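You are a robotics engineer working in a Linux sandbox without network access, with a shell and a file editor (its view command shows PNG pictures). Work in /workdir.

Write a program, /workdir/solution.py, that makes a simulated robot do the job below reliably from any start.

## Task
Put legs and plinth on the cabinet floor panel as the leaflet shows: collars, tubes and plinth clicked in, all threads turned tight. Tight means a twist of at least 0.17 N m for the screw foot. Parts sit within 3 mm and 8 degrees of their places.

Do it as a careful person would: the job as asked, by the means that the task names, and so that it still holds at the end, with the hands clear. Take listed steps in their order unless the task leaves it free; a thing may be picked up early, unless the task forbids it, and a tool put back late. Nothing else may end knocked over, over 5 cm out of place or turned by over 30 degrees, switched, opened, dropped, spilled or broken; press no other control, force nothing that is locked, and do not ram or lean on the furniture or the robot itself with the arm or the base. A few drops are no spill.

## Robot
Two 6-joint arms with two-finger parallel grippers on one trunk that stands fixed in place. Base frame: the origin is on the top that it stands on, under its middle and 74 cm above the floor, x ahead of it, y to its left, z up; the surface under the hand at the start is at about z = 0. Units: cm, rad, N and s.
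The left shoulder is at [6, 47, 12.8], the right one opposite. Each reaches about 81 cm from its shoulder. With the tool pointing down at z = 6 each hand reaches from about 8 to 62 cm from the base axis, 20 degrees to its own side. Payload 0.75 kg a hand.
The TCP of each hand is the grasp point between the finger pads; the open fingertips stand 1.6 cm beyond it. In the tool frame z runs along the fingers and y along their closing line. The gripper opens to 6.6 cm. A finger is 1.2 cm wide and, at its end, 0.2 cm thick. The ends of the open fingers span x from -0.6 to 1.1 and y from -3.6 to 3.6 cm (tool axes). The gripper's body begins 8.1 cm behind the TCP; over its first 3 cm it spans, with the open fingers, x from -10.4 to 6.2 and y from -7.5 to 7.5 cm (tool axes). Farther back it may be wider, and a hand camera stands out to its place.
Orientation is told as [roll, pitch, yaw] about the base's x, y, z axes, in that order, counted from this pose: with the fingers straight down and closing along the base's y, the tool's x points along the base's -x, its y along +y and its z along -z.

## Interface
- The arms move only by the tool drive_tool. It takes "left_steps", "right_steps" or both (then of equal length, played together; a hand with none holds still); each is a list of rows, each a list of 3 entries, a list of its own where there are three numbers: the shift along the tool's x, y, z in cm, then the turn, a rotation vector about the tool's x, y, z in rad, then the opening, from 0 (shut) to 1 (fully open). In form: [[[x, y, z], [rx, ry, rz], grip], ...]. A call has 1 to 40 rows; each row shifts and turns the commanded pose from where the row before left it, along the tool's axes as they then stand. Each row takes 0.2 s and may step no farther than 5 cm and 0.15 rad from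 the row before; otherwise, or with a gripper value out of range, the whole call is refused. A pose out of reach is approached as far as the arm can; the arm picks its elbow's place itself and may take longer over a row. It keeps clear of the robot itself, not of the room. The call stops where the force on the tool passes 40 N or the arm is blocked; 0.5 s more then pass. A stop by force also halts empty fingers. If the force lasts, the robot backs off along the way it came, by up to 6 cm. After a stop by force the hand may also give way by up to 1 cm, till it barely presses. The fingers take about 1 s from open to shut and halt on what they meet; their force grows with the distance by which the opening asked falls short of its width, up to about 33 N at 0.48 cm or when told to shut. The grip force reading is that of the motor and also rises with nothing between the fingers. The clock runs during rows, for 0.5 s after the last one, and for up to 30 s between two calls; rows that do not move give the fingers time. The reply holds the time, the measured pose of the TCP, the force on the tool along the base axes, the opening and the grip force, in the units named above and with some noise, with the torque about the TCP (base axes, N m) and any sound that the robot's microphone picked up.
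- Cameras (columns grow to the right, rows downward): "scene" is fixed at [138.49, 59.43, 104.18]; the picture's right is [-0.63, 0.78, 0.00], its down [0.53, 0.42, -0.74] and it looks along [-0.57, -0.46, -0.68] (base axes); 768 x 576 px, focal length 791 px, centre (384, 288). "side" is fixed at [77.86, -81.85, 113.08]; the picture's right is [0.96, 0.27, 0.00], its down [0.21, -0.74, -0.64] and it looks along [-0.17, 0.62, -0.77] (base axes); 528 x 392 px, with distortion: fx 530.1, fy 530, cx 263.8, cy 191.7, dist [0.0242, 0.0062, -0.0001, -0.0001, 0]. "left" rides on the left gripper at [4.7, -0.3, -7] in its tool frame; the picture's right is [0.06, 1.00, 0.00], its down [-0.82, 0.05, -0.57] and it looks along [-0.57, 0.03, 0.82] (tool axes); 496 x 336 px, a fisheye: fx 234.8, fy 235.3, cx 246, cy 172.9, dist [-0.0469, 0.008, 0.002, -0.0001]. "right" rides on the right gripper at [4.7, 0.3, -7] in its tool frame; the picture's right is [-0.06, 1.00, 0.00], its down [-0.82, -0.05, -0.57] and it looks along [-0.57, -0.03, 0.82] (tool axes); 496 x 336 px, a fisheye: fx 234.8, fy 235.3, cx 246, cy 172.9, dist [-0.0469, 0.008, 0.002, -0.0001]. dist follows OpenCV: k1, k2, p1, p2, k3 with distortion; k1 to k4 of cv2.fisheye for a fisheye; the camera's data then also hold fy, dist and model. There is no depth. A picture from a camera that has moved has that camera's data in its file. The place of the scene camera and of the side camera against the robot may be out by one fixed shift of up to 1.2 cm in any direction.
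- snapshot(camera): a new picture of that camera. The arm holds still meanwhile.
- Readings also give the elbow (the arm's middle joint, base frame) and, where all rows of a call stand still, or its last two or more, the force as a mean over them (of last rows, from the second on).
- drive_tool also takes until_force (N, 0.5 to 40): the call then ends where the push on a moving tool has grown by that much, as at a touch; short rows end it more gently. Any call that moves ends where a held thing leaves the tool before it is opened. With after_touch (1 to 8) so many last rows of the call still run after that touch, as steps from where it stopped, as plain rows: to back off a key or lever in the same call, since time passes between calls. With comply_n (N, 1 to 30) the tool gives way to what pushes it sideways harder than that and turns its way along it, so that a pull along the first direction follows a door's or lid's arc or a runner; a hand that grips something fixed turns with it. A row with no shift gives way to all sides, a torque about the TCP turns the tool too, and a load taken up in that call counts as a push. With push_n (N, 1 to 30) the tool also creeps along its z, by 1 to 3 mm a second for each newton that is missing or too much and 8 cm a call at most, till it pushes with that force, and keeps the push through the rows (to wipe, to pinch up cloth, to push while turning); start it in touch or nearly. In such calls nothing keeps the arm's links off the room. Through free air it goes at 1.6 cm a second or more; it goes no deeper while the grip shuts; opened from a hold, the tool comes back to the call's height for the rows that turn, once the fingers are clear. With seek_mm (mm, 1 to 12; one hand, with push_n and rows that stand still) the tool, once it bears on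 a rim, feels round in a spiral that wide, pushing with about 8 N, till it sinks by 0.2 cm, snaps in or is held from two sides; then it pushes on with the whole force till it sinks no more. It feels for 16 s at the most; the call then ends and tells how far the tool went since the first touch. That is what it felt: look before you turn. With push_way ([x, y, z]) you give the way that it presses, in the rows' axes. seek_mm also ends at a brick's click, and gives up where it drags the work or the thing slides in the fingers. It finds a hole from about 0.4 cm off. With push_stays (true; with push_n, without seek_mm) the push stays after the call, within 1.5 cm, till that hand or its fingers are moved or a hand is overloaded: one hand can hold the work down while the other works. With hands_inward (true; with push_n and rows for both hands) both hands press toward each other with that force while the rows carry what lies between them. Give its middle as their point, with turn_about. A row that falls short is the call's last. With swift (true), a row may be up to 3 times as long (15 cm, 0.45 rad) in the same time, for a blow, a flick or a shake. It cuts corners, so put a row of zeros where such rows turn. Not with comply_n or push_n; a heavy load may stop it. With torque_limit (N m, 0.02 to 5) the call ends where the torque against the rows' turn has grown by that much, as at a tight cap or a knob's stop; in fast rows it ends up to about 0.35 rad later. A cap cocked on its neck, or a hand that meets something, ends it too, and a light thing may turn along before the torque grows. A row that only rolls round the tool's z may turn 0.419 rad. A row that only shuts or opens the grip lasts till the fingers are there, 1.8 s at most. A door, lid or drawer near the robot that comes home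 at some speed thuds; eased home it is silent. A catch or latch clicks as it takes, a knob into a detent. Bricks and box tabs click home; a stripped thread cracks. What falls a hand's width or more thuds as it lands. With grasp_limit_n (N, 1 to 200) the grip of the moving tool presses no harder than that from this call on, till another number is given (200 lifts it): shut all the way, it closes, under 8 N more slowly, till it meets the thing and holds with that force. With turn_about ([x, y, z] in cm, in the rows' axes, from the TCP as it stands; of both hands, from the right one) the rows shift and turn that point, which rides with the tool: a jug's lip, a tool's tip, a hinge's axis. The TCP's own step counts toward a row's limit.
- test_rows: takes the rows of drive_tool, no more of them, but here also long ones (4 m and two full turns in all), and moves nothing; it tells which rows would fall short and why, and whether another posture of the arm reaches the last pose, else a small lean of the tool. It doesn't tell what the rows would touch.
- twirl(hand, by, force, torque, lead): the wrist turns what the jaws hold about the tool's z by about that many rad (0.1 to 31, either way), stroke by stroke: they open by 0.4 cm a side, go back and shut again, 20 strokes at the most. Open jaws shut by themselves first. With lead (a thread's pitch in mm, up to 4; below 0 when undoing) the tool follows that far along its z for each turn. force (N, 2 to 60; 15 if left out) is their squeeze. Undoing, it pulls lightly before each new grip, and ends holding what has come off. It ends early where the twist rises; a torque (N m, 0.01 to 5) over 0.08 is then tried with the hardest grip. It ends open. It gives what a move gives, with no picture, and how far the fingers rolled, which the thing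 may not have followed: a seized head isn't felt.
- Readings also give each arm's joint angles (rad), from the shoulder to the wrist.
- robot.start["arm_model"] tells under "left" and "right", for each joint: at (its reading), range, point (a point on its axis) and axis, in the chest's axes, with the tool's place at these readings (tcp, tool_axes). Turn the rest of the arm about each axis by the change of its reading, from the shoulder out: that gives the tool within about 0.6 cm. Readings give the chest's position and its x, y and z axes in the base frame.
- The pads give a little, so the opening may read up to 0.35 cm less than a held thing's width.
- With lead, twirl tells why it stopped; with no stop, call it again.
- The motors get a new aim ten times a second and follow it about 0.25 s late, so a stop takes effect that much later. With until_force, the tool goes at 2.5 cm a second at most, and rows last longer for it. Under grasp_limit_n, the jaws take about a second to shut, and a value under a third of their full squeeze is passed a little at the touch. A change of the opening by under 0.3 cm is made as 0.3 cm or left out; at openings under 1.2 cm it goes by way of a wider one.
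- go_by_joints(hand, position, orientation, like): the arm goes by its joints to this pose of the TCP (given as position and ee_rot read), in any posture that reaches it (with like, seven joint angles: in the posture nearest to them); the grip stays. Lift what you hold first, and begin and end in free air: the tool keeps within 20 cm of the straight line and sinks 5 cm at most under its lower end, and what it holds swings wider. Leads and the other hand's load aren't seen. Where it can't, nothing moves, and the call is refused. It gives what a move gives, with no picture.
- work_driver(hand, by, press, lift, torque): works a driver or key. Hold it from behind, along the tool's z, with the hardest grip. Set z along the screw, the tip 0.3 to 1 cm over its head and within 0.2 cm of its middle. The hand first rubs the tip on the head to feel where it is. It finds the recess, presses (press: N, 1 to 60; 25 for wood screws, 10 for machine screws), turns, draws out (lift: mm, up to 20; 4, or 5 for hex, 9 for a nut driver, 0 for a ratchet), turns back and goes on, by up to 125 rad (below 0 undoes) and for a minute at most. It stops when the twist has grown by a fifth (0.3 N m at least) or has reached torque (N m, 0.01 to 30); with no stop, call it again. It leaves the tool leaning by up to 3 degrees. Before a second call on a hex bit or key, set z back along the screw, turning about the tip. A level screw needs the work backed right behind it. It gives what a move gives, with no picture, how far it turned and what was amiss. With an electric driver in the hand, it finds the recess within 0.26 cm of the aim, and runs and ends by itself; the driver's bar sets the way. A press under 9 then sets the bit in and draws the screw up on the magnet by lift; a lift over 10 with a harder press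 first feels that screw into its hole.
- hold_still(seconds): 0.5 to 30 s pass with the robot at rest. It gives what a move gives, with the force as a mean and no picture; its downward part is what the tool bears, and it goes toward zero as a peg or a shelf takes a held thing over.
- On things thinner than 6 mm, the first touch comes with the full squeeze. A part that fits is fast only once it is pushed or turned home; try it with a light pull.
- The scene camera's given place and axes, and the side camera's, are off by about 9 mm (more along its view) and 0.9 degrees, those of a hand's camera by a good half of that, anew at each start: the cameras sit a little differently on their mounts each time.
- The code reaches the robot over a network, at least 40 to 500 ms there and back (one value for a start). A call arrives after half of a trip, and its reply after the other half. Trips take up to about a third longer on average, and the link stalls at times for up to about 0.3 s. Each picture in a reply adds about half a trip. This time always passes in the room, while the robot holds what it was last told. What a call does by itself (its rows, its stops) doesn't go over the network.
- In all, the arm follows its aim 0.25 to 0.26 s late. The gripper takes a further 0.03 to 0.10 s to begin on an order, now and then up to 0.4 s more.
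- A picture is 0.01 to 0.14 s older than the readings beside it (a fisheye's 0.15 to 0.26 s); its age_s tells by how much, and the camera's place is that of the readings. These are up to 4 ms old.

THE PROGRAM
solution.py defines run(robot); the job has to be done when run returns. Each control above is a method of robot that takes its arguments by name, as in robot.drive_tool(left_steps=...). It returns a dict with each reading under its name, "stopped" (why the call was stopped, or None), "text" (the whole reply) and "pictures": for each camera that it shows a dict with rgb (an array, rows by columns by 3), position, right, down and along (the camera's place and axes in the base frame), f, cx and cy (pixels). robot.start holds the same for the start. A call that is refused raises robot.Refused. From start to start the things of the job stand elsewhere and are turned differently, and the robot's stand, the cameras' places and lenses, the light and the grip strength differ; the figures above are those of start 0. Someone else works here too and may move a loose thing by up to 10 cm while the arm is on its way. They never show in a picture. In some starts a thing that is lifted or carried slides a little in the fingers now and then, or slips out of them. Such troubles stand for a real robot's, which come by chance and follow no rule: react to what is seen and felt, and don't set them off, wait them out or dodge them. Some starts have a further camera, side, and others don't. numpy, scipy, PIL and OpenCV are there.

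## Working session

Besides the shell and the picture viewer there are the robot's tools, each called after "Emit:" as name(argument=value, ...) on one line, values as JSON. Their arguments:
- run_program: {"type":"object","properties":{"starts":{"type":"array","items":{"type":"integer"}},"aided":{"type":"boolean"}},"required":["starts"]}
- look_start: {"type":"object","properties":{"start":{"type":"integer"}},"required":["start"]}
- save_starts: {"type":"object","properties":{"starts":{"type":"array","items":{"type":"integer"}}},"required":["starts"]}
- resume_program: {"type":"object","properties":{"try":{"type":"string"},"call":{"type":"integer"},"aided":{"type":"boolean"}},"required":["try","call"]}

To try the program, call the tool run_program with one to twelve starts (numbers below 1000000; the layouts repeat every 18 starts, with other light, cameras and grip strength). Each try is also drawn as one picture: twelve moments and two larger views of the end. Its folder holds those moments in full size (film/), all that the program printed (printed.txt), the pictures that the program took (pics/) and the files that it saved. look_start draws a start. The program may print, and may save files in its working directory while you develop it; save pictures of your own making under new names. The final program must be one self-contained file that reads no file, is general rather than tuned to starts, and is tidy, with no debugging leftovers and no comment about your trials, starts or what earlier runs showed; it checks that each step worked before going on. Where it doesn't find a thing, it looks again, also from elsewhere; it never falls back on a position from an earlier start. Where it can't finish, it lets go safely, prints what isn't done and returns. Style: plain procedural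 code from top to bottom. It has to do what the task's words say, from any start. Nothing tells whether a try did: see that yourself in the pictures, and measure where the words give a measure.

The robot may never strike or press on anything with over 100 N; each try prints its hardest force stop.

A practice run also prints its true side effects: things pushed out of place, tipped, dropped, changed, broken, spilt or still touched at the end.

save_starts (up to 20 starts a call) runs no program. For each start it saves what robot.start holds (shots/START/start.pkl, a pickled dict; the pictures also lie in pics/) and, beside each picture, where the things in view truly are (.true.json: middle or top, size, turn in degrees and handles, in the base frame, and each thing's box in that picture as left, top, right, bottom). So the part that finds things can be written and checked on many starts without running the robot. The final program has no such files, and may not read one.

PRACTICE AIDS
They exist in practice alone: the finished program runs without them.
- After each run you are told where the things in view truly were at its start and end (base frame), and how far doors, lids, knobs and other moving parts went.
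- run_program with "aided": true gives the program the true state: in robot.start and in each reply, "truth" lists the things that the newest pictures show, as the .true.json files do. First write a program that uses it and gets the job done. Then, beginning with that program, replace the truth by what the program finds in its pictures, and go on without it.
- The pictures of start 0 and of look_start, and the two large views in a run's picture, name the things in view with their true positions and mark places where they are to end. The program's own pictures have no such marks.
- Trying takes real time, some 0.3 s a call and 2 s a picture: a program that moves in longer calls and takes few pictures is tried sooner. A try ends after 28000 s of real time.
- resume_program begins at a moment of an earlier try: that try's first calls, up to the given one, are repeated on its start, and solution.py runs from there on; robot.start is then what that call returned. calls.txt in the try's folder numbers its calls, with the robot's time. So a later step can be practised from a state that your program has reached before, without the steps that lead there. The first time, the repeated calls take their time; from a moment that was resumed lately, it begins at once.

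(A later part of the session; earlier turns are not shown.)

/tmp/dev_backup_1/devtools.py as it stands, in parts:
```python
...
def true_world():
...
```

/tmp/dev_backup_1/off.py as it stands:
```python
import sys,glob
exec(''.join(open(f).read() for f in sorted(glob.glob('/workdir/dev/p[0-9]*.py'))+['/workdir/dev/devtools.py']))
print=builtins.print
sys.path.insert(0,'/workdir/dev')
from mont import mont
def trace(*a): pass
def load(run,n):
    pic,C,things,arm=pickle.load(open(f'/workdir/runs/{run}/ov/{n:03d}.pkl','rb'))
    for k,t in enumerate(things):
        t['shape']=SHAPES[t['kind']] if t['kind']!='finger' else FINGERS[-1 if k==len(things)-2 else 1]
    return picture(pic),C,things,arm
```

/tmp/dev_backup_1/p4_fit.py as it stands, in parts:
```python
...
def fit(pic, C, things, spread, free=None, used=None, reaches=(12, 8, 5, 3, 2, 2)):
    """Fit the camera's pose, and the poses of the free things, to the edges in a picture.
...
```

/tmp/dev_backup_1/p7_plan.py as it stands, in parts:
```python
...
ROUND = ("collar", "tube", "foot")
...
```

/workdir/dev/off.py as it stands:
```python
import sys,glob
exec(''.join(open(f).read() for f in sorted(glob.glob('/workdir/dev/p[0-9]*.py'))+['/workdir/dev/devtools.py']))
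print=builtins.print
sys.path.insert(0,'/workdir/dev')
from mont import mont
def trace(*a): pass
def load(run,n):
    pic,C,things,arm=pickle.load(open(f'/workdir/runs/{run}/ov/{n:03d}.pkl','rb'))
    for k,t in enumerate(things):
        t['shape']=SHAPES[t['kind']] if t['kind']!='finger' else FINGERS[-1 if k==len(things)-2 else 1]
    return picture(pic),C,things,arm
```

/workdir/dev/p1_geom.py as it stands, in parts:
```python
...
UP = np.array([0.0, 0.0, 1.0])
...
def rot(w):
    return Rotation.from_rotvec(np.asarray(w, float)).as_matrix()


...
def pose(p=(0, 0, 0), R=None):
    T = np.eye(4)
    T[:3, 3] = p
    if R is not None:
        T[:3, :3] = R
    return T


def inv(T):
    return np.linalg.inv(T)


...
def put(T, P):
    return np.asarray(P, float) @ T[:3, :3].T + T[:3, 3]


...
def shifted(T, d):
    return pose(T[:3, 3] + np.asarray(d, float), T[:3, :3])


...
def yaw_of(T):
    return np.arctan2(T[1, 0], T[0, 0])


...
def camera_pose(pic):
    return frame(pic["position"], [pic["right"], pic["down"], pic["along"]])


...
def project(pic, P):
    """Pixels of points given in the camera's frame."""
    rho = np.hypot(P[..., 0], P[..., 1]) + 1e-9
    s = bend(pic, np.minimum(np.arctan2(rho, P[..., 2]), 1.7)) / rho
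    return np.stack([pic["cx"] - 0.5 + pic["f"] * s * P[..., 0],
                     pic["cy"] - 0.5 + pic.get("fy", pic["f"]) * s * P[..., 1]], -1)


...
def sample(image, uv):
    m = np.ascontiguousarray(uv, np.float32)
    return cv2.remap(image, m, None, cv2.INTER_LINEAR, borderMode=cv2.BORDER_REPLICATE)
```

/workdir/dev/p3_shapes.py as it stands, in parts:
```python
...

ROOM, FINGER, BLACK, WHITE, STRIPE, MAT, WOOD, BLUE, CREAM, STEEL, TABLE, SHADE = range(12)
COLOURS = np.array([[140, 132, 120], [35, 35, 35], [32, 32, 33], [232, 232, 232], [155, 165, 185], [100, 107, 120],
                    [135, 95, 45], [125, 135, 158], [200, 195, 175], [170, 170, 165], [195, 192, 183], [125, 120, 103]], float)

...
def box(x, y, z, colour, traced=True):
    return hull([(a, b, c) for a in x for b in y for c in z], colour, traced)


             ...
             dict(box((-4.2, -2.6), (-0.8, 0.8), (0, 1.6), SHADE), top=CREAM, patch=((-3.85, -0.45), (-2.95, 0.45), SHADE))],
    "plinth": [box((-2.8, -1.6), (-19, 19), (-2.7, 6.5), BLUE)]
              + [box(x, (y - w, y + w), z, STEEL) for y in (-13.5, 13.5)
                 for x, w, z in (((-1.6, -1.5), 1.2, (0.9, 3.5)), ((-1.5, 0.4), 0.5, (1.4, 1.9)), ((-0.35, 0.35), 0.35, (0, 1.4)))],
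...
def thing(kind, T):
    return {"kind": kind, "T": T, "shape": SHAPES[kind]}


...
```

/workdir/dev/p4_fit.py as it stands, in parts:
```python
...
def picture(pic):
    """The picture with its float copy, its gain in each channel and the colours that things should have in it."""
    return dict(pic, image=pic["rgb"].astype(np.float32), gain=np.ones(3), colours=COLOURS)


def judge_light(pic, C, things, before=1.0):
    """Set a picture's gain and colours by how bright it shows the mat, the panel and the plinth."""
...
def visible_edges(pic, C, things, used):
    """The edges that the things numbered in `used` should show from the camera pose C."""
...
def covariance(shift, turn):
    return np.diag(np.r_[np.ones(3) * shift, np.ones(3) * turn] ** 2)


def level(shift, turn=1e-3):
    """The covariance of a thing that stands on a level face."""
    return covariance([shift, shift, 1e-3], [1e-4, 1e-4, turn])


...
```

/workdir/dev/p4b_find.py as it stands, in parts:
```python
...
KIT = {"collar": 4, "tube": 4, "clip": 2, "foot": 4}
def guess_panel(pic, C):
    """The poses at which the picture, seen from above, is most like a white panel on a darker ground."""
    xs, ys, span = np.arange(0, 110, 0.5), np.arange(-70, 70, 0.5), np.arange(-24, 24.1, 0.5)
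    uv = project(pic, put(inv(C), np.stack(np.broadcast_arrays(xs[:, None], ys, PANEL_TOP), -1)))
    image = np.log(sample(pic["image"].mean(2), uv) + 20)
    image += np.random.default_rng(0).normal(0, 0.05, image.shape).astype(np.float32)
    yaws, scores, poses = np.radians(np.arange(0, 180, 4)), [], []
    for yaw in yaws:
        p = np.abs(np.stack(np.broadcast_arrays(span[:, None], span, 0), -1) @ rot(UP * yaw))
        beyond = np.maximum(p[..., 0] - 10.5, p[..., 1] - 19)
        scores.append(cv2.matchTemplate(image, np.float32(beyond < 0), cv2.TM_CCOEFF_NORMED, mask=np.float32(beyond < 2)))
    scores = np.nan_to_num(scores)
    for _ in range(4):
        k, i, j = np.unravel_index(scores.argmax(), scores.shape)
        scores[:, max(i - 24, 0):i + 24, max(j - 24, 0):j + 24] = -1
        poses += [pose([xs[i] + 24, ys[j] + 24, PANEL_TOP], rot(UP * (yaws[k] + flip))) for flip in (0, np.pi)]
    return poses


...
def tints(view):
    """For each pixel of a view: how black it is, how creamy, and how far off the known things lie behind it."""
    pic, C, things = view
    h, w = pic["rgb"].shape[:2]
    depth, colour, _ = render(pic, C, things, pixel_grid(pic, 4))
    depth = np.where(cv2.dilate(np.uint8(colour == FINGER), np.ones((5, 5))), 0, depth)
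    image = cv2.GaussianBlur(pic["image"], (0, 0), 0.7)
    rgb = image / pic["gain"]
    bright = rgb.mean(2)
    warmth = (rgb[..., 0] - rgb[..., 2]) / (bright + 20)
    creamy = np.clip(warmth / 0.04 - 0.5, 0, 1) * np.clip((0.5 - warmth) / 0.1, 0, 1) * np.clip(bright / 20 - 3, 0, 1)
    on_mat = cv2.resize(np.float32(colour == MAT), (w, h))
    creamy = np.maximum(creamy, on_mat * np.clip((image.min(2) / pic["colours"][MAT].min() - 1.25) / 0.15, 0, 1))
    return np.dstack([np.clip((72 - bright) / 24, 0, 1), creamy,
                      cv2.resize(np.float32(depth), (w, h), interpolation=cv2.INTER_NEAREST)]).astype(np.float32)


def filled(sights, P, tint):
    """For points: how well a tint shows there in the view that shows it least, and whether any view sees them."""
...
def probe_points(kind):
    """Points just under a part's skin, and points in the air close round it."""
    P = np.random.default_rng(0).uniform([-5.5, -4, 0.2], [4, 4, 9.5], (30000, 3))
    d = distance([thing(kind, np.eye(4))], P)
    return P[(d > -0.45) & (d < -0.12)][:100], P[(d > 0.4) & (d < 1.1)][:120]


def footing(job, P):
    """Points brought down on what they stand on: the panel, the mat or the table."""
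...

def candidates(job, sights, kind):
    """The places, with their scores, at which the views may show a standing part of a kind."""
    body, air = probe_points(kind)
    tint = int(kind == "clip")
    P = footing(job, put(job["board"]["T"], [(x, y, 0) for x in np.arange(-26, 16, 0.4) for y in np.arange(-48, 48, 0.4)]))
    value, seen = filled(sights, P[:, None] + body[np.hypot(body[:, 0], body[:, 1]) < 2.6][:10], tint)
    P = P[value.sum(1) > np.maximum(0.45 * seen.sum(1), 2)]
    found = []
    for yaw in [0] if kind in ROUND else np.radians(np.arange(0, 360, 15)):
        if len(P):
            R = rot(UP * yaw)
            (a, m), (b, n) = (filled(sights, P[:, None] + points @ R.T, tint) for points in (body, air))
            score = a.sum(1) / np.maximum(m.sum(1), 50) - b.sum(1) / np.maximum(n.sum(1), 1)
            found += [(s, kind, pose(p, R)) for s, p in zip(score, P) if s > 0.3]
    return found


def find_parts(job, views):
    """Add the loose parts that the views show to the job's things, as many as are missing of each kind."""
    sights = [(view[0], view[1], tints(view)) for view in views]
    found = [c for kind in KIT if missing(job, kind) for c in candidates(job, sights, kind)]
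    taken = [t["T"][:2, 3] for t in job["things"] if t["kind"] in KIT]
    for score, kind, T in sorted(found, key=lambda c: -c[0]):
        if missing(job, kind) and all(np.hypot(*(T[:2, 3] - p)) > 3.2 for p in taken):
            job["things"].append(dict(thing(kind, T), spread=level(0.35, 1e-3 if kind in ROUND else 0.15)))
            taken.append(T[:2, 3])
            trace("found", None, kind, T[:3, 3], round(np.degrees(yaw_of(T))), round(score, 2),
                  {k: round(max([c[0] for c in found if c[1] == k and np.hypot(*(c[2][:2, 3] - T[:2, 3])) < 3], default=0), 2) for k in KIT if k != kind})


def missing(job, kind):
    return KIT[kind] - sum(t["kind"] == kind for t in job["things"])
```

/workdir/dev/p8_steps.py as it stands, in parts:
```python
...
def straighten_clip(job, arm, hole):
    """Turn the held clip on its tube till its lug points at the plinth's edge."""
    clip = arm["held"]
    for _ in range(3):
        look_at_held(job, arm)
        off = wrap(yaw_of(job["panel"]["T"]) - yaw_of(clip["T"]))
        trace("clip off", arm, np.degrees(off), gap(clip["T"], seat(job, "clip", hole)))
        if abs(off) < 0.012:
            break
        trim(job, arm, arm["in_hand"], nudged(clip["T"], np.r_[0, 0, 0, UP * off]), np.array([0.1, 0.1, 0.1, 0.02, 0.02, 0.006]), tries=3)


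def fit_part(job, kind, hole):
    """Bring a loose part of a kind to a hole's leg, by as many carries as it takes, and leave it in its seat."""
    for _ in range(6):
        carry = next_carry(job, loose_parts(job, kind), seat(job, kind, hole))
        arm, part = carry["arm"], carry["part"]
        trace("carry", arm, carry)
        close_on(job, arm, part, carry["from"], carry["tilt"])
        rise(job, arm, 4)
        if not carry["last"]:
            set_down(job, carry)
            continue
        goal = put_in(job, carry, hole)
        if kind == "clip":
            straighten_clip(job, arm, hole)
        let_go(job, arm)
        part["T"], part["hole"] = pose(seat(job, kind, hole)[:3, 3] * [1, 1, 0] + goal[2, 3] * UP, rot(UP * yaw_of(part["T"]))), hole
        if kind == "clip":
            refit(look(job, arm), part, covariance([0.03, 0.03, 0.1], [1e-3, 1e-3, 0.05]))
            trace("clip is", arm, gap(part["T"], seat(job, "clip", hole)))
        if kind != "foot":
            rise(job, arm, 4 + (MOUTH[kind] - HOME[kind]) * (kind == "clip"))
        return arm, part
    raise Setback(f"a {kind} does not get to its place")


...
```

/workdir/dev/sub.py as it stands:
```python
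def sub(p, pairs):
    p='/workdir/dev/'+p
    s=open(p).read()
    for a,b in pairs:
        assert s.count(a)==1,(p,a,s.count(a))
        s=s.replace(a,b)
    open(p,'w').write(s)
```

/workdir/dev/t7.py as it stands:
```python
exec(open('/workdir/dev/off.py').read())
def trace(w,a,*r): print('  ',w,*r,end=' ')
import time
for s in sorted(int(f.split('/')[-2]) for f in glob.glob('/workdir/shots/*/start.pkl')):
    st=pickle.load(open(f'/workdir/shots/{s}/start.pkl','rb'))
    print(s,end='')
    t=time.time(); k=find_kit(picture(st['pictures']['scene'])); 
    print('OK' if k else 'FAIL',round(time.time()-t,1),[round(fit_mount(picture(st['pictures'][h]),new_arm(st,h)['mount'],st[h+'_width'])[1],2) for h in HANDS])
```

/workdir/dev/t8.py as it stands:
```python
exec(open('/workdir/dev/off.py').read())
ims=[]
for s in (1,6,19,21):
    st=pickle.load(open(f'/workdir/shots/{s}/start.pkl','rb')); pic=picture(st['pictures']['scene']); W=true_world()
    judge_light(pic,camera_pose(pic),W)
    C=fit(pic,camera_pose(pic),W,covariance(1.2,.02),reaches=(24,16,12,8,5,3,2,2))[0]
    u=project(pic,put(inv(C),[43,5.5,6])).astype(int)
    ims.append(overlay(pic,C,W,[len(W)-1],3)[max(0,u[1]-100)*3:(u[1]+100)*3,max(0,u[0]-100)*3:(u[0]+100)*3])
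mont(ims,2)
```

View /tmp/a.png

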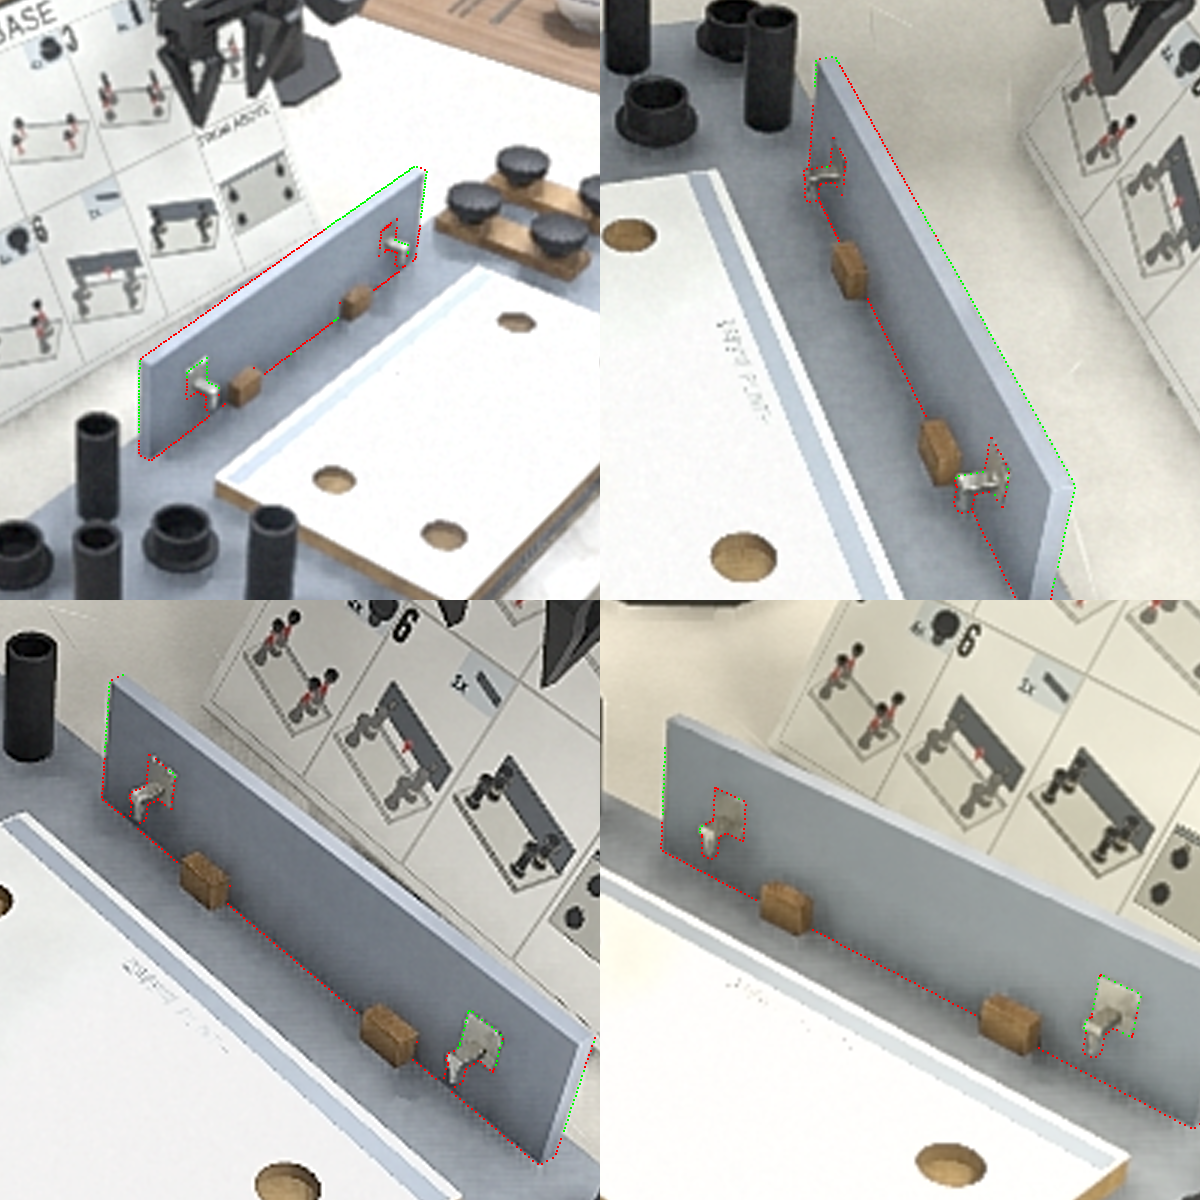

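```bash
cd /workdir/dev; python3 - <<'E'
from sub import sub
sub('p4b_find.py',[('''np.arange(-24, 24.1, 0.5)''','''np.arange(-30, 30.1, 0.5)'''),
('''np.arange(0, 110, 0.5), np.arange(-70, 70, 0.5)''','''np.arange(-5, 115, 0.5), np.arange(-75, 75, 0.5)'''),
('''np.radians(np.arange(0, 180, 4)), [], []''','''np.radians(np.arange(0, 360, 4)), [], []'''),
('''        p = np.abs(np.stack(np.broadcast_arrays(span[:, None], span, 0), -1) @ rot(UP * yaw))
        beyond = np.maximum(p[..., 0] - 10.5, p[..., 1] - 19)
        scores.append(cv2.matchTemplate(image, np.float32(beyond < 0), cv2.TM_CCOEFF_NORMED, mask=np.float32(beyond < 2)))
''','''        x, y, _ = np.moveaxis(np.stack(np.broadcast_arrays(span[:, None], span, 0), -1) @ rot(UP * yaw), -1, 0)
        white, ground = (np.abs(x) < 10.5) & (np.abs(y) < 19), (x > -16) & (x < 11.5) & (np.abs(y) < 24)
        scores.append(cv2.matchTemplate(image, np.float32(white), cv2.TM_CCOEFF_NORMED, mask=np.float32(ground)))
'''),
('''xs[i] + 24, ys[j] + 24''','''xs[i] + 30, ys[j] + 30'''),
('''for _ in range(4):''','''for _ in range(3):''')])
sub('p3_shapes.py',[('''[135, 95, 45], [125, 135, 158], [200, 195, 175], [170, 170, 165], [195, 192, 183], [125, 120, 103]]''','''[135, 95, 45], [105, 113, 132], [200, 195, 175], [195, 192, 183], [125, 120, 103]]'''),
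('''CREAM, STEEL, TABLE, SHADE = range(12)''','''CREAM, TABLE, SHADE = range(11)'''),
('''[box((-2.8, -1.6), (-19, 19), (-2.7, 6.5), BLUE)]''','''[dict(box((-2.8, -1.6), (-19, 19), (-2.7, 6.5), BLUE), top=STRIPE)]'''),
('''z, STEEL)''','''z, ROOM, False)''')])
E
cd ..; timeout 550 python3 dev/t7.py | sed 's/np.float64//g' | cut -c1-200 | awk 'NR%3==2 || /FAIL/ || /^(13|999|31337) /'; python3 dev/t8.py
```

```text
1   kit [59.18  5.03  2.7 ] -0.1379306552920434 [219, 93, 46, 81, 22, 33] [[149.0, 136.0], [105.0, 76.0], [87.0, 66.0]] [1.25 1.28 1.25] OK 1.8 [(0.94), (0.9)]
4   kit [60.06  5.99  2.7 ] 0.542939555821845 [299, 145, 9, 9, 18, 23] [[237.0, 237.0], [113.0, 66.0], [134.0, 132.0]] [1.21 1.2  1.15] OK 1.7 [(0.82), (0.88)]
7   kit [58.31  4.53  2.7 ] 0.6837715163103008 [498, 242, 47, 55, 27, 28] [[330.0, 325.0], [202.0, 170.0], [98.0, 98.0]] [0.97 0.96 0.88] OK 1.7 [(0.92), (0.9)]
10   kit [59.02  4.56  2.7 ] 0.5480765978989441 [356, 178, 42, 27, 38, 43] [[251.0, 249.0], [150.0, 107.0], [72.0, 72.0]] [1.09 1.15 1.16] OK 1.8 [(0.95), (0.87)]
13   kit [58.88  6.33  2.7 ] 0.4504564185132967 [28, 59, 37, 46, 212, 24] [[155.0, 143.0], [105.0, 70.0], [89.0, 86.0]] [1.27 1.18 1.09] OK 1.8 [(0.93), (0.88)]
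16   kit [61.35  4.4   2.7 ] 0.8968752781316063 [377, 111, 20, 28, 26, 29] [[248.0, 228.0], [208.0, 145.0], [124.0, 112.0]] [1.32 1.23 1.12] OK 1.7 [(0.9), (0.89)]
19   kit [58.12  4.33  2.7 ] -0.21534828220232308 [428, 115, 14, 9, 38, 24] [[281.0, 260.0], [247.0, 167.0], [85.0, 81.0]] [1.15 1.13 1.04] OK 1.8 [(0.9), (0.94)]
22   kit [60.49  5.97  2.7 ] 0.05795513574913284 [409, 114, 38, 33, 34, 34] [[276.0, 254.0], [230.0, 155.0], [140.0, 99.0]] [1.34 1.34 1.23] OK 1.6 [(0.94), (0.77)]
58   kit [58.4   5.54  2.7 ] -0.4306180550012957 [409, 203, 25, 30, 24, 10] [[281.0, 265.0], [195.0, 151.0], [79.0, 78.0]] [1.04 0.99 0.92] OK 1.8 [(0.89), (0.88)]
213   kit [57.98  6.35  2.7 ] -0.5548996585627209 [339, 113, 25, 10, 10, 4] [[270.0, 265.0], [137.0, 87.0], [82.0, 81.0]] [1.13 1.13 1.04] OK 1.7 [(0.85), (0.95)]
999   kit [58.74  6.38  2.7 ] 0.5949860101953056 [72, 90, 224, 134, 33, 47] [[161.0, 154.0], [98.0, 67.0], [84.0, 82.0]] [1.16 1.16 1.1 ] OK 1.8 [(0.81), (0.89)]
27182   kit [58.2   4.43  2.7 ] -0.16851197806339863 [327, 158, 10, 5, 8, 4] [[228.0, 227.0], [148.0, 103.0], [123.0, 117.0]] [1.27 1.27 1.18] OK 1.7 [(0.89), (0.81)]
31337   kit [57.74  6.47  2.7 ] 0.3206705149534271 [209, 108, 59, 51, 5, 17] [[140.0, 138.0], [93.0, 68.0], [53.0, 52.0]] [1.12 1.07 1.01] OK 1.7 [(0.89), (0.88)]
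123456   kit [60.26  5.18  2.7 ] 0.4445092419407567 [376, 109, 25, 44, 16, 31] [[252.0, 241.0], [187.0, 138.0], [126.0, 78.0]] [1.28 1.27 1.23] OK 1.7 [(0.83), (0.87)]
900017   kit [59.69  4.63  2.7 ] 0.5533597975278614 [479, 123, 18, 11, 27, 15] [[292.0, 287.0], [269.0, 194.0], [89.0, 89.0]] [1.01 0.99 0.91] OK 1.7 [(0.87), (0.88)]
```

View /tmp/a.png

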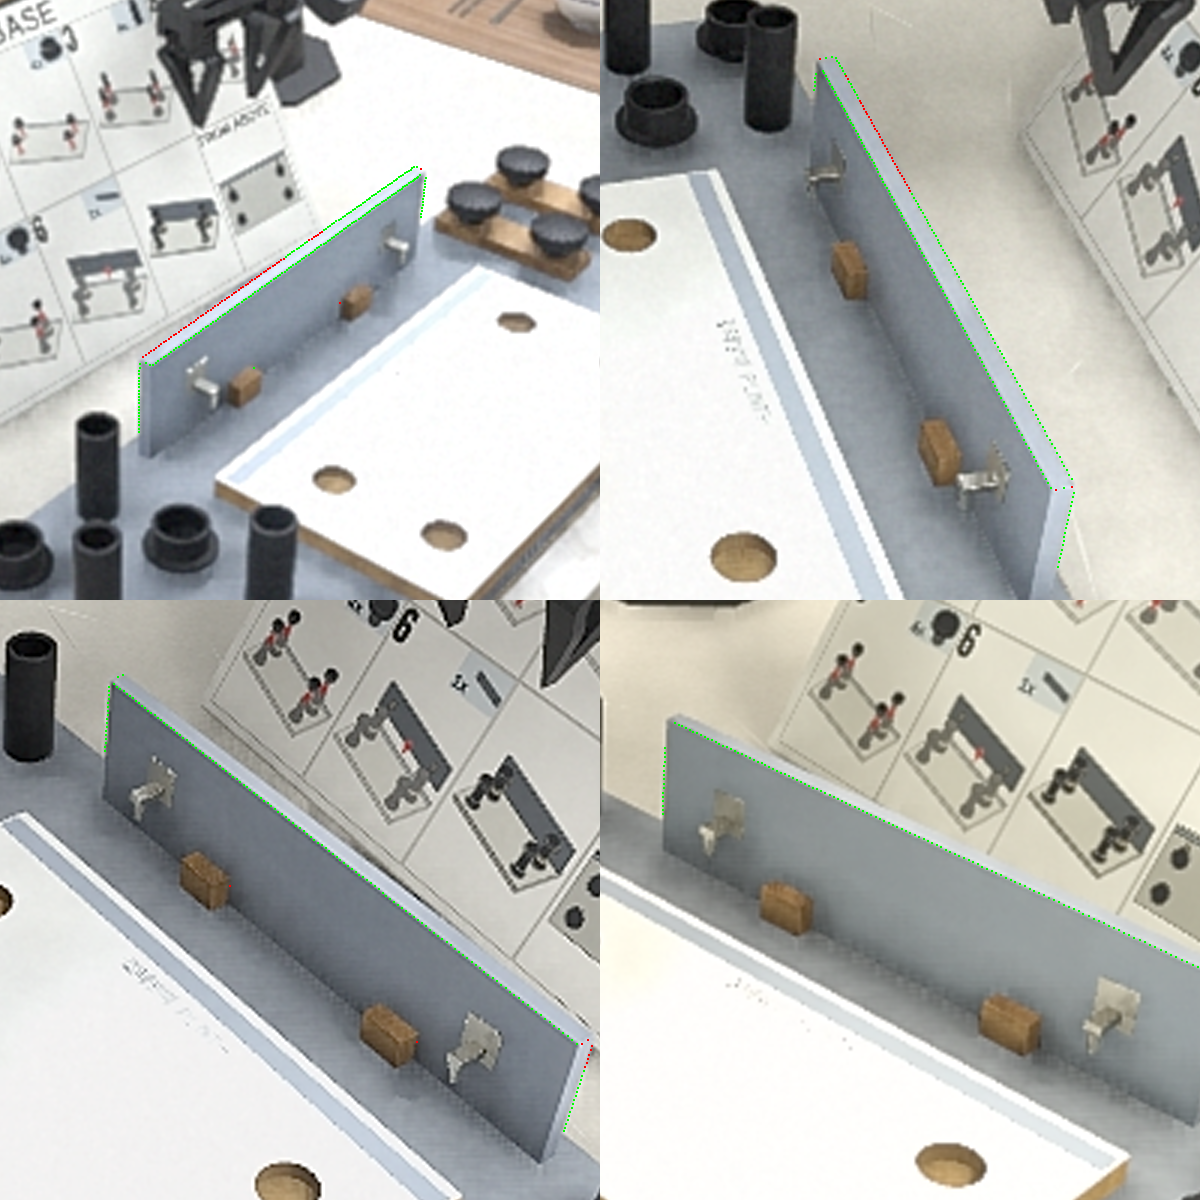

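```bash
cd /workdir/dev; sed -i 's/    for _ in range(3):\n        k, i, j/X/' p4b_find.py; python3 - <<'E'
from sub import sub
sub('p4b_find.py',[('''for _ in range(3):''','''for _ in range(6):''')])
E
cd ..; cat > dev/t9.py <<'E'
exec(open('/workdir/dev/off.py').read())
import time
OUT=[]
def trace(w,a,*r):
    if w=='found': OUT.append(r)
for run in ('018_start1','018_start2','018_start3','018_start4','018_start7','018_start12','017_start5'):
    W=true_world(); known=[W[0],W[1],W[-1]]
    st=pickle.load(open(f'/workdir/shots/{run.split("start")[1]}/start.pkl','rb')); pic=picture(st['pictures']['scene'])
    judge_light(pic,camera_pose(pic),known)
    C=fit(pic,camera_pose(pic),known,covariance(1.2,.02),reaches=(24,16,12,8,5,3,2,2))[0]
    views=[(pic,C,known)]
    for n in (1,2,3,4):
        pic,C,things,arm=load(run,n); judge_light(pic,C,things); views.append((pic,C,known+things[-2:]))
    for name,vs in (('all',views),('hands',views[1:]),('scene',views[:1])):
        job={'things':list(known),'panel':W[0],'board':W[1]}; OUT.clear(); t=time.time()
        find_parts(job,vs); line=''
        for kind,p,yaw,score,others in OUT:
            e=min(np.linalg.norm(t['T'][:3,3]-p) for t in W if t['kind']==kind)
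            line+=f" {kind[:2]}{score:.2f}/{max(others.values()):.2f}"+(f"(y{yaw})" if kind=='clip' else '')+(f" ERR{e:.1f}" if e>.6 else '')
        print(run,name,f'{time.time()-t:.1f}s',len(OUT),line)
E
python3 dev/t9.py
```

```text
018_start1 all 5.8s 14  co0.85/0.43 co0.84/0.45 co0.83/0.42 tu0.82/0.54 co0.75/0.37 tu0.75/0.56 tu0.72/0.45 tu0.71/0.53 cl0.65/0.00(y0) cl0.46/0.38(y150) ERR8.5 fo0.39/0.50 ERR1.2 fo0.38/0.58 fo0.37/0.57 fo0.36/0.50 ERR1.2
018_start1 hands 2.7s 14  co0.80/0.54 co0.74/0.63 ERR52.0 co0.73/0.53 co0.72/0.67 ERR52.0 tu0.70/0.59 ERR0.9 cl0.68/0.00(y0) tu0.68/0.55 tu0.62/0.50 tu0.59/0.55 ERR60.0 cl0.58/0.00(y165) ERR70.3 fo0.51/0.67 fo0.47/0.71 ERR53.6 fo0.44/0.63 ERR67.8 fo0.43/0.71 ERR61.2
018_start1 scene 4.1s 14  co0.55/0.48 tu0.55/0.44 co0.55/0.49 tu0.54/0.45 ERR1.5 co0.53/0.41 tu0.51/0.45 co0.51/0.44 cl0.48/0.45(y-165) ERR10.1 tu0.47/0.45 cl0.47/0.32(y-120) ERR9.0 fo0.42/0.55 ERR54.6 fo0.39/0.54 ERR49.2 fo0.39/0.53 ERR63.0 fo0.37/0.44 ERR4.6
018_start2 all 7.8s 14  co0.87/0.49 co0.85/0.45 co0.85/0.48 tu0.80/0.57 tu0.77/0.51 tu0.76/0.58 co0.74/0.40 tu0.70/0.58 cl0.56/0.00(y0) cl0.51/0.00(y-60) ERR69.8 fo0.44/0.50 ERR0.9 fo0.40/0.00 ERR1.2 fo0.38/0.45 ERR1.2 fo0.36/0.55 ERR1.0
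018_start2 hands 2.1s 14  co0.80/0.54 tu0.80/0.58 co0.77/0.52 tu0.76/0.64 ERR0.9 co0.75/0.48 co0.72/0.65 ERR52.1 tu0.64/0.51 cl0.58/0.00(y0) tu0.54/0.47 fo0.53/0.64 ERR60.6 fo0.53/0.65 ERR67.8 fo0.50/0.00 ERR1.2 fo0.49/0.62 ERR0.6 cl0.45/0.00(y120) ERR22.7
018_start2 scene 6.0s 14  co0.61/0.55 co0.59/0.51 tu0.58/0.56 ERR0.9 co0.58/0.50 co0.57/0.53 ERR11.3 cl0.55/0.00(y-120) ERR9.3 tu0.55/0.54 ERR0.6 tu0.55/0.53 tu0.52/0.53 cl0.51/0.00(y-90) ERR24.5 fo0.44/0.46 ERR4.1 fo0.41/0.54 ERR62.2 fo0.39/0.45 ERR37.4 fo0.38/0.42 ERR3.9
018_start3 all 1.1s 14  tu0.88/0.62 co0.85/0.46 tu0.84/0.60 co0.83/0.44 tu0.83/0.61 co0.76/0.50 co0.75/0.48 fo0.72/0.74 tu0.70/0.62 fo0.68/0.74 fo0.63/0.63 fo0.58/0.61 ERR1.0 cl0.53/0.00(y0) cl0.32/0.00(y-45) ERR41.8
018_start3 hands 1.7s 14  co0.75/0.66 ERR52.5 co0.73/0.62 ERR52.0 co0.73/0.58 co0.70/0.47 fo0.65/0.65 ERR51.4 tu0.62/0.52 tu0.61/0.55 ERR60.4 fo0.58/0.70 ERR52.7 fo0.58/0.62 tu0.57/0.51 tu0.50/0.51 fo0.49/0.65 ERR60.8 cl0.48/0.00(y0) cl0.47/0.00(y15)
018_start3 scene 0.6s 14  co0.63/0.60 ERR61.0 co0.63/0.58 ERR60.8 tu0.63/0.48 ERR0.7 cl0.62/0.00(y0) co0.62/0.57 ERR52.3 tu0.62/0.48 ERR1.0 co0.62/0.58 ERR51.2 cl0.59/0.00(y0) ERR0.6 fo0.52/0.60 ERR68.6 fo0.52/0.59 ERR67.1 tu0.47/0.44 ERR0.9 tu0.47/0.48 ERR2.3 fo0.46/0.43 ERR50.7 fo0.46/0.44 ERR50.2
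018_start4 all 1.8s 14  tu0.88/0.60 co0.87/0.48 tu0.86/0.61 co0.84/0.43 tu0.81/0.60 cl0.81/0.00(y0) co0.76/0.54 co0.75/0.46 fo0.73/0.72 tu0.71/0.57 fo0.62/0.66 cl0.62/0.00(y0) fo0.60/0.55 fo0.44/0.72
018_start4 hands 3.3s 14  co0.72/0.64 ERR52.0 co0.71/0.53 ERR52.1 co0.71/0.35 ERR8.9 co0.70/0.48 tu0.69/0.61 ERR0.9 cl0.63/0.00(y0) fo0.60/0.70 ERR52.7 tu0.60/0.52 tu0.59/0.67 ERR7.6 tu0.56/0.53 fo0.52/0.64 ERR0.6 fo0.51/0.49 cl0.47/0.00(y90) ERR20.9 fo0.47/0.66 ERR53.4
018_start4 scene 1.3s 14  cl0.84/0.00(y0) cl0.82/0.00(y0) co0.67/0.62 ERR51.6 co0.66/0.59 ERR52.2 co0.65/0.56 ERR60.4 co0.64/0.56 ERR61.4 tu0.63/0.53 ERR0.7 tu0.60/0.50 fo0.53/0.64 ERR52.7 fo0.53/0.47 ERR51.4 fo0.50/0.47 ERR51.0 fo0.50/0.59 ERR65.1 tu0.43/0.58 ERR3.5 tu0.42/0.53 ERR2.9
018_start7 all 4.6s 14  co0.88/0.51 co0.86/0.43 co0.84/0.48 co0.79/0.42 tu0.75/0.50 tu0.71/0.60 tu0.68/0.57 cl0.65/0.00(y0) tu0.60/0.58 fo0.59/0.54 fo0.54/0.52 cl0.51/0.00(y15) ERR0.8 fo0.50/0.56 ERR68.5 fo0.48/0.35
018_start7 hands 2.7s 14  co0.77/0.51 co0.74/0.60 tu0.71/0.61 ERR0.9 co0.69/0.49 ERR52.5 co0.69/0.61 ERR62.0 fo0.62/0.66 tu0.61/0.52 cl0.60/0.49(y-165) ERR8.0 cl0.60/0.00(y0) tu0.57/0.52 fo0.52/0.51 tu0.49/0.54 fo0.49/0.69 ERR54.1 fo0.42/0.53 ERR69.5
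018_start7 scene 1.9s 14  cl0.59/0.00(y15) ERR0.6 co0.59/0.54 co0.59/0.42 ERR13.0 co0.56/0.43 tu0.55/0.54 ERR1.0 co0.53/0.48 ERR7.3 tu0.53/0.51 cl0.51/0.00(y15) ERR0.8 tu0.51/0.49 fo0.43/0.37 ERR1.0 fo0.43/0.53 ERR53.4 fo0.41/0.37 fo0.40/0.41 ERR0.8 tu0.34/0.53 ERR2.5
018_start12 all 5.7s 14  tu0.90/0.58 co0.88/0.51 co0.83/0.45 co0.82/0.47 co0.82/0.55 tu0.77/0.56 tu0.73/0.59 tu0.71/0.49 fo0.65/0.66 fo0.60/0.49 cl0.59/0.00(y15) cl0.58/0.00(y0) fo0.55/0.63 fo0.48/0.51 ERR69.5
018_start12 hands 2.7s 14  co0.76/0.53 co0.72/0.64 ERR52.1 co0.71/0.63 tu0.71/0.60 ERR0.9 co0.69/0.38 ERR52.1 tu0.61/0.51 fo0.60/0.52 fo0.56/0.68 tu0.55/0.52 cl0.55/0.00(y0) tu0.51/0.53 fo0.45/0.68 ERR54.1 fo0.41/0.62 ERR69.0 cl0.41/0.00(y90) ERR20.9
018_start12 scene 3.3s 14  cl0.62/0.00(y15) ERR0.6 co0.62/0.57 ERR6.5 co0.62/0.59 ERR7.2 co0.60/0.56 tu0.59/0.56 co0.57/0.53 tu0.56/0.54 tu0.56/0.53 cl0.54/0.00(y15) ERR0.8 fo0.52/0.56 ERR53.8 fo0.51/0.57 ERR62.6 fo0.50/0.40 ERR0.8 tu0.46/0.60 ERR0.6 fo0.43/0.40
017_start5 all 2.9s 13  co0.87/0.48 co0.86/0.50 co0.85/0.50 co0.84/0.46 tu0.76/0.48 tu0.73/0.61 tu0.71/0.56 tu0.63/0.57 cl0.55/0.00(y0) cl0.55/0.00(y0) fo0.43/0.41 ERR1.0 fo0.34/0.00 ERR1.2 fo0.32/0.41 ERR1.2
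017_start5 hands 2.8s 14  co0.79/0.55 co0.77/0.58 tu0.71/0.58 co0.67/0.52 ERR61.9 co0.65/0.47 tu0.62/0.51 cl0.58/0.00(y0) tu0.56/0.53 tu0.51/0.50 fo0.45/0.58 ERR53.4 cl0.43/0.00(y150) ERR69.8 fo0.42/0.60 ERR60.8 fo0.40/0.53 ERR61.8 fo0.40/0.59 ERR68.6
017_start5 scene 1.9s 13  co0.65/0.56 co0.62/0.52 co0.62/0.54 co0.62/0.58 ERR6.7 tu0.59/0.57 tu0.55/0.57 tu0.53/0.54 cl0.51/0.00(y105) ERR0.6 cl0.49/0.00(y105) ERR0.8 fo0.47/0.58 ERR61.4 fo0.43/0.38 ERR3.2 fo0.43/0.50 ERR38.2 fo0.39/0.40 ERR4.1
```

```bash
cd /workdir/dev; python3 - <<'E'
s=open('p4b_find.py').read()
s=s[:s.index('def candidates(')]+'''def candidates(job, sights, kind):
    """The poses at which the views' tints leave room for a standing part of a kind, the likeliest first."""
    body, air = probe_points(kind)
    tint = int(kind == "clip")
    P = footing(job, put(job["board"]["T"], [(x, y, 0) for x in np.arange(-28, 18, 0.6) for y in np.arange(-48, 48, 0.6)]))
    value, seen = filled(sights, P[:, None] + body[np.hypot(body[:, 0], body[:, 1]) < 2.6][:12], tint)
    P = P[value.sum(1) > np.maximum(0.3 * seen.sum(1), 2)]
    found, best = [], []
    for yaw in [0] if kind in ROUND else np.radians(np.arange(0, 360, 15)):
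        if len(P):
            R = rot(UP * yaw)
            (a, m), (b, n) = (filled(sights, P[:, None] + points @ R.T, tint) for points in (body, air))
            score = a.sum(1) / np.maximum(m.sum(1), 50) - b.sum(1) / np.maximum(n.sum(1), 1)
            found += [(s, p, R) for s, p in zip(score, P) if s > 0.2]
    for _, p, R in sorted(found, key=lambda f: -f[0]):
        if len(best) < 20 and apart(p, best + [t["T"] for t in job["things"] if t["kind"] in KIT], 2.5):
            best.append(pose(p, R))
    return best


def apart(p, poses, least):
    return all(np.hypot(*(p - T[:3, 3])[:2]) > least for T in poses)


def match_outline(views, part):
    """Shift a part to where its outline best matches all views at once. Returns how much of it shows there."""
    span = np.arange(-1.35, 1.36, 0.15)
    shifts = np.array([(x, y, 0) for x in span for y in span])
    total, count = np.zeros(len(shifts)), 20
    for pic, C, things in views:
        edges = visible_edges(pic, C, things + [part], [len(things)])
        if len(edges["uv"]):
            uv = project(pic, put(inv(C), put(part["T"], edges["local"]) + shifts[:, None]))
            lighter = 1.5 * edges["normal"] * np.sign(np.diff(COLOURS[edges["sides"]].mean(2)))
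            ratio = (sample(pic["image"], uv + lighter).mean(2) + 20) / (sample(pic["image"], uv - lighter).mean(2) + 20)
            total += np.clip(np.log(ratio) / 0.35, -0.5, 1) @ edges["weight"]
            count += edges["weight"].sum()
    part["T"] = shifted(part["T"], shifts[total.argmax()])
    return total.max() / count


def missing(job, kind):
    return KIT[kind] - sum(t["kind"] == kind for t in job["things"])


def find_parts(job, views):
    """Add the loose parts that the views show to the job's things, as many as are missing of each kind."""
    sights = [(view[0], view[1], tints(view)) for view in views]
    parts = [thing(kind, T) for kind in KIT if missing(job, kind) for T in candidates(job, sights, kind)]
    scores = [match_outline(views, part) for part in parts]
    for score, part in sorted(zip(scores, parts), key=lambda pair: -pair[0]):
        kind = part["kind"]
        if score > 0.3 and missing(job, kind) and apart(part["T"][:3, 3], [t["T"] for t in job["things"] if t["kind"] in KIT], 3.2):
            job["things"].append(dict(part, spread=level(0.3, 1e-3 if kind in ROUND else 0.15)))
            trace("found", None, kind, part["T"][:3, 3], round(np.degrees(yaw_of(part["T"]))), round(score, 2),
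                  {k: round(max([s for s, p in zip(scores, parts) if p["kind"] == k and not apart(p["T"][:3, 3], [part["T"]], 3)], default=0), 2) for k in KIT if k != kind})
    trace("left over", None, sorted([(round(s, 2), p["kind"]) for s, p in zip(scores, parts) if apart(p["T"][:3, 3], [t["T"] for t in job["things"] if t["kind"] in KIT], 3.2)])[-2:])
'''
s=s.replace("np.clip((72 - bright) / 24, 0, 1)","np.clip((82 - bright) / 24, 0, 1)")
open('p4b_find.py','w').write(s)
E
cd ..; sed -i "s/    if w=='found': OUT.append(r)/    if w=='found': OUT.append(r)\n    if w=='left over': LO[:]=r[0]/; s/^OUT=\[\]/OUT=[]; LO=[]/; s/len(OUT),line)/len(OUT),line,[(float(a),b) for a,b in LO])/" dev/t9.py; python3 dev/t9.py
```

```text
018_start1 all 6.5s 14  tu0.85/0.37 co0.85/0.54 cl0.81/0.00(y0) tu0.80/0.45 co0.79/0.40 fo0.76/0.31 fo0.76/0.48 fo0.74/0.48 co0.73/0.47 fo0.73/0.44 tu0.73/0.32 co0.70/0.42 tu0.69/0.37 cl0.48/0.00(y-30) [(0.25, 'foot'), (0.3, 'collar')]
018_start1 hands 3.7s 13  cl0.81/0.00(y0) co0.80/0.62 tu0.79/0.33 tu0.76/0.45 fo0.75/0.49 fo0.73/0.48 co0.71/0.60 fo0.69/0.50 fo0.69/0.33 tu0.68/0.34 co0.65/0.53 tu0.63/0.38 co0.58/0.44 [(0.47, 'collar'), (0.52, 'tube')]
018_start1 scene 3.0s 12  tu0.69/0.35 tu0.67/0.36 co0.66/0.59 tu0.66/0.28 co0.66/0.58 co0.66/0.57 tu0.65/0.35 co0.64/0.54 fo0.52/0.54 fo0.49/0.26 ERR1.0 fo0.43/0.31 ERR0.7 fo0.39/0.13 ERR7.4 [(0.48, 'collar'), (0.56, 'tube')]
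018_start2 all 7.6s 14  cl0.87/0.00(y0) tu0.86/0.35 co0.86/0.49 tu0.82/0.40 fo0.80/0.36 co0.79/0.41 co0.77/0.43 fo0.76/0.33 tu0.76/0.33 fo0.74/0.38 co0.72/0.44 tu0.72/0.34 fo0.71/0.46 cl0.59/0.00(y-15) [(0.32, 'tube'), (0.34, 'collar')]
018_start2 hands 4.2s 13  cl0.85/0.00(y0) co0.79/0.61 tu0.78/0.35 fo0.77/0.50 fo0.73/0.34 fo0.73/0.47 tu0.72/0.44 tu0.70/0.38 fo0.68/0.39 co0.67/0.50 co0.67/0.61 tu0.64/0.36 co0.56/0.39 [(0.47, 'collar'), (0.52, 'tube')]
018_start2 scene 3.9s 14  co0.76/0.74 co0.76/0.73 tu0.75/0.30 co0.74/0.70 tu0.74/0.29 co0.74/0.73 tu0.74/0.35 tu0.67/0.29 fo0.58/0.36 fo0.57/0.00 fo0.42/0.29 ERR3.6 cl0.40/0.00(y90) cl0.37/0.00(y120) fo0.35/0.41 ERR5.3 [(0.33, 'foot'), (0.41, 'collar')]
018_start3 all 3.2s 14  cl0.87/0.00(y0) tu0.85/0.34 co0.85/0.60 fo0.84/0.44 fo0.84/0.38 fo0.82/0.42 fo0.81/0.35 tu0.80/0.46 cl0.79/0.00(y-15) co0.76/0.56 tu0.74/0.34 co0.71/0.42 tu0.70/0.33 co0.68/0.42 [(0.22, 'collar'), (0.22, 'foot')]
018_start3 hands 3.9s 14  cl0.86/0.00(y0) tu0.79/0.31 co0.78/0.73 fo0.75/0.46 fo0.74/0.45 fo0.74/0.49 fo0.71/0.46 co0.71/0.63 tu0.71/0.50 tu0.68/0.31 co0.64/0.56 tu0.62/0.38 co0.60/0.54 cl0.50/0.00(y165) [(0.41, 'collar'), (0.55, 'tube')]
018_start3 scene 1.3s 14  cl0.86/0.32(y0) cl0.83/0.00(y0) fo0.70/0.50 fo0.70/0.41 tu0.68/0.34 co0.68/0.45 fo0.67/0.46 tu0.67/0.32 co0.67/0.60 tu0.66/0.27 fo0.66/0.52 tu0.65/0.24 co0.57/0.49 co0.55/0.00 [(0.37, 'tube'), (0.37, 'tube')]
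018_start4 all 4.8s 14  cl0.91/0.00(y0) co0.86/0.54 cl0.84/0.31(y0) tu0.84/0.36 fo0.84/0.36 fo0.83/0.42 fo0.81/0.38 fo0.81/0.42 co0.76/0.42 tu0.74/0.46 tu0.74/0.38 co0.73/0.53 co0.68/0.38 tu0.67/0.35 [(0.17, 'clip'), (0.26, 'collar')]
018_start4 hands 5.3s 14  cl0.85/0.00(y0) co0.80/0.65 tu0.78/0.33 fo0.76/0.45 fo0.76/0.43 co0.74/0.60 fo0.72/0.35 fo0.70/0.45 tu0.69/0.47 co0.67/0.54 tu0.65/0.36 co0.64/0.53 tu0.63/0.41 cl0.41/0.00(y150) [(0.39, 'collar'), (0.46, 'tube')]
018_start4 scene 1.7s 14  cl0.82/0.00(y0) cl0.80/0.00(y0) fo0.68/0.43 fo0.67/0.46 fo0.66/0.44 tu0.66/0.36 tu0.65/0.35 co0.65/0.59 co0.65/0.63 fo0.62/0.45 tu0.62/0.38 tu0.61/0.31 co0.56/0.49 co0.54/0.55 [(0.36, 'tube'), (0.4, 'tube')]
018_start7 all 5.5s 14  cl0.89/0.00(y0) tu0.86/0.30 co0.85/0.45 tu0.83/0.42 fo0.82/0.40 co0.79/0.39 fo0.79/0.43 fo0.79/0.36 co0.78/0.42 co0.76/0.42 fo0.76/0.37 tu0.75/0.36 tu0.67/0.30 cl0.32/0.00(y90) [(0.41, 'foot'), (0.47, 'collar')]
018_start7 hands 4.4s 13  cl0.87/0.00(y0) co0.78/0.61 tu0.77/0.34 fo0.76/0.43 fo0.76/0.37 co0.76/0.63 fo0.75/0.46 fo0.72/0.44 tu0.69/0.44 tu0.67/0.34 co0.64/0.55 co0.61/0.46 tu0.60/0.38 [(0.49, 'collar'), (0.51, 'tube')]
018_start7 scene 1.7s 14  co0.78/0.75 co0.78/0.73 tu0.77/0.32 tu0.77/0.35 tu0.76/0.31 co0.76/0.70 tu0.65/0.31 co0.62/0.55 fo0.61/0.56 fo0.60/0.56 fo0.56/0.17 cl0.47/0.00(y15) cl0.43/0.00(y15) fo0.31/0.36 ERR4.7 [(0.32, 'collar'), (0.36, 'tube')]
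018_start12 all 7.2s 14  cl0.89/0.00(y0) tu0.86/0.32 co0.85/0.45 tu0.84/0.35 co0.82/0.43 fo0.81/0.40 fo0.80/0.37 co0.79/0.53 tu0.77/0.29 co0.75/0.41 tu0.74/0.33 fo0.72/0.49 fo0.69/0.41 cl0.49/0.00(y15) [(0.37, 'foot'), (0.46, 'collar')]
018_start12 hands 5.1s 13  cl0.87/0.00(y0) co0.78/0.62 tu0.78/0.33 fo0.75/0.45 fo0.75/0.38 fo0.73/0.50 fo0.73/0.43 tu0.72/0.43 co0.71/0.60 tu0.65/0.33 tu0.64/0.36 co0.63/0.59 co0.62/0.53 [(0.46, 'collar'), (0.48, 'tube')]
018_start12 scene 3.0s 14  co0.79/0.76 tu0.78/0.34 co0.77/0.72 tu0.77/0.35 tu0.76/0.33 co0.76/0.69 co0.76/0.68 tu0.76/0.35 fo0.60/0.55 fo0.58/0.53 fo0.43/0.31 cl0.41/0.00(y15) cl0.39/0.00(y15) ERR0.7 fo0.37/0.35 [(0.32, 'collar'), (0.35, 'collar')]
017_start5 all 6.4s 14  cl0.86/0.00(y0) co0.85/0.49 tu0.85/0.39 tu0.82/0.39 co0.82/0.43 fo0.79/0.30 co0.78/0.38 tu0.75/0.36 fo0.74/0.46 fo0.74/0.22 co0.74/0.46 tu0.71/0.34 fo0.69/0.39 cl0.60/0.31(y0) [(0.31, 'collar'), (0.38, 'tube')]
017_start5 hands 5.7s 13  cl0.84/0.00(y0) co0.79/0.61 tu0.78/0.33 fo0.77/0.11 co0.75/0.55 tu0.73/0.42 fo0.71/0.43 fo0.68/0.27 tu0.66/0.35 tu0.65/0.37 co0.63/0.60 co0.62/0.44 fo0.41/0.48 ERR68.8 [(0.51, 'tube'), (0.52, 'tube')]
017_start5 scene 2.8s 14  co0.75/0.71 co0.75/0.71 co0.72/0.70 co0.71/0.67 tu0.70/0.35 tu0.70/0.34 tu0.68/0.40 tu0.66/0.32 fo0.62/0.38 cl0.57/0.00(y0) fo0.53/0.32 cl0.50/0.00(y0) fo0.32/0.40 ERR3.7 fo0.30/0.38 ERR3.9 [(0.3, 'foot'), (0.32, 'collar')]
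```

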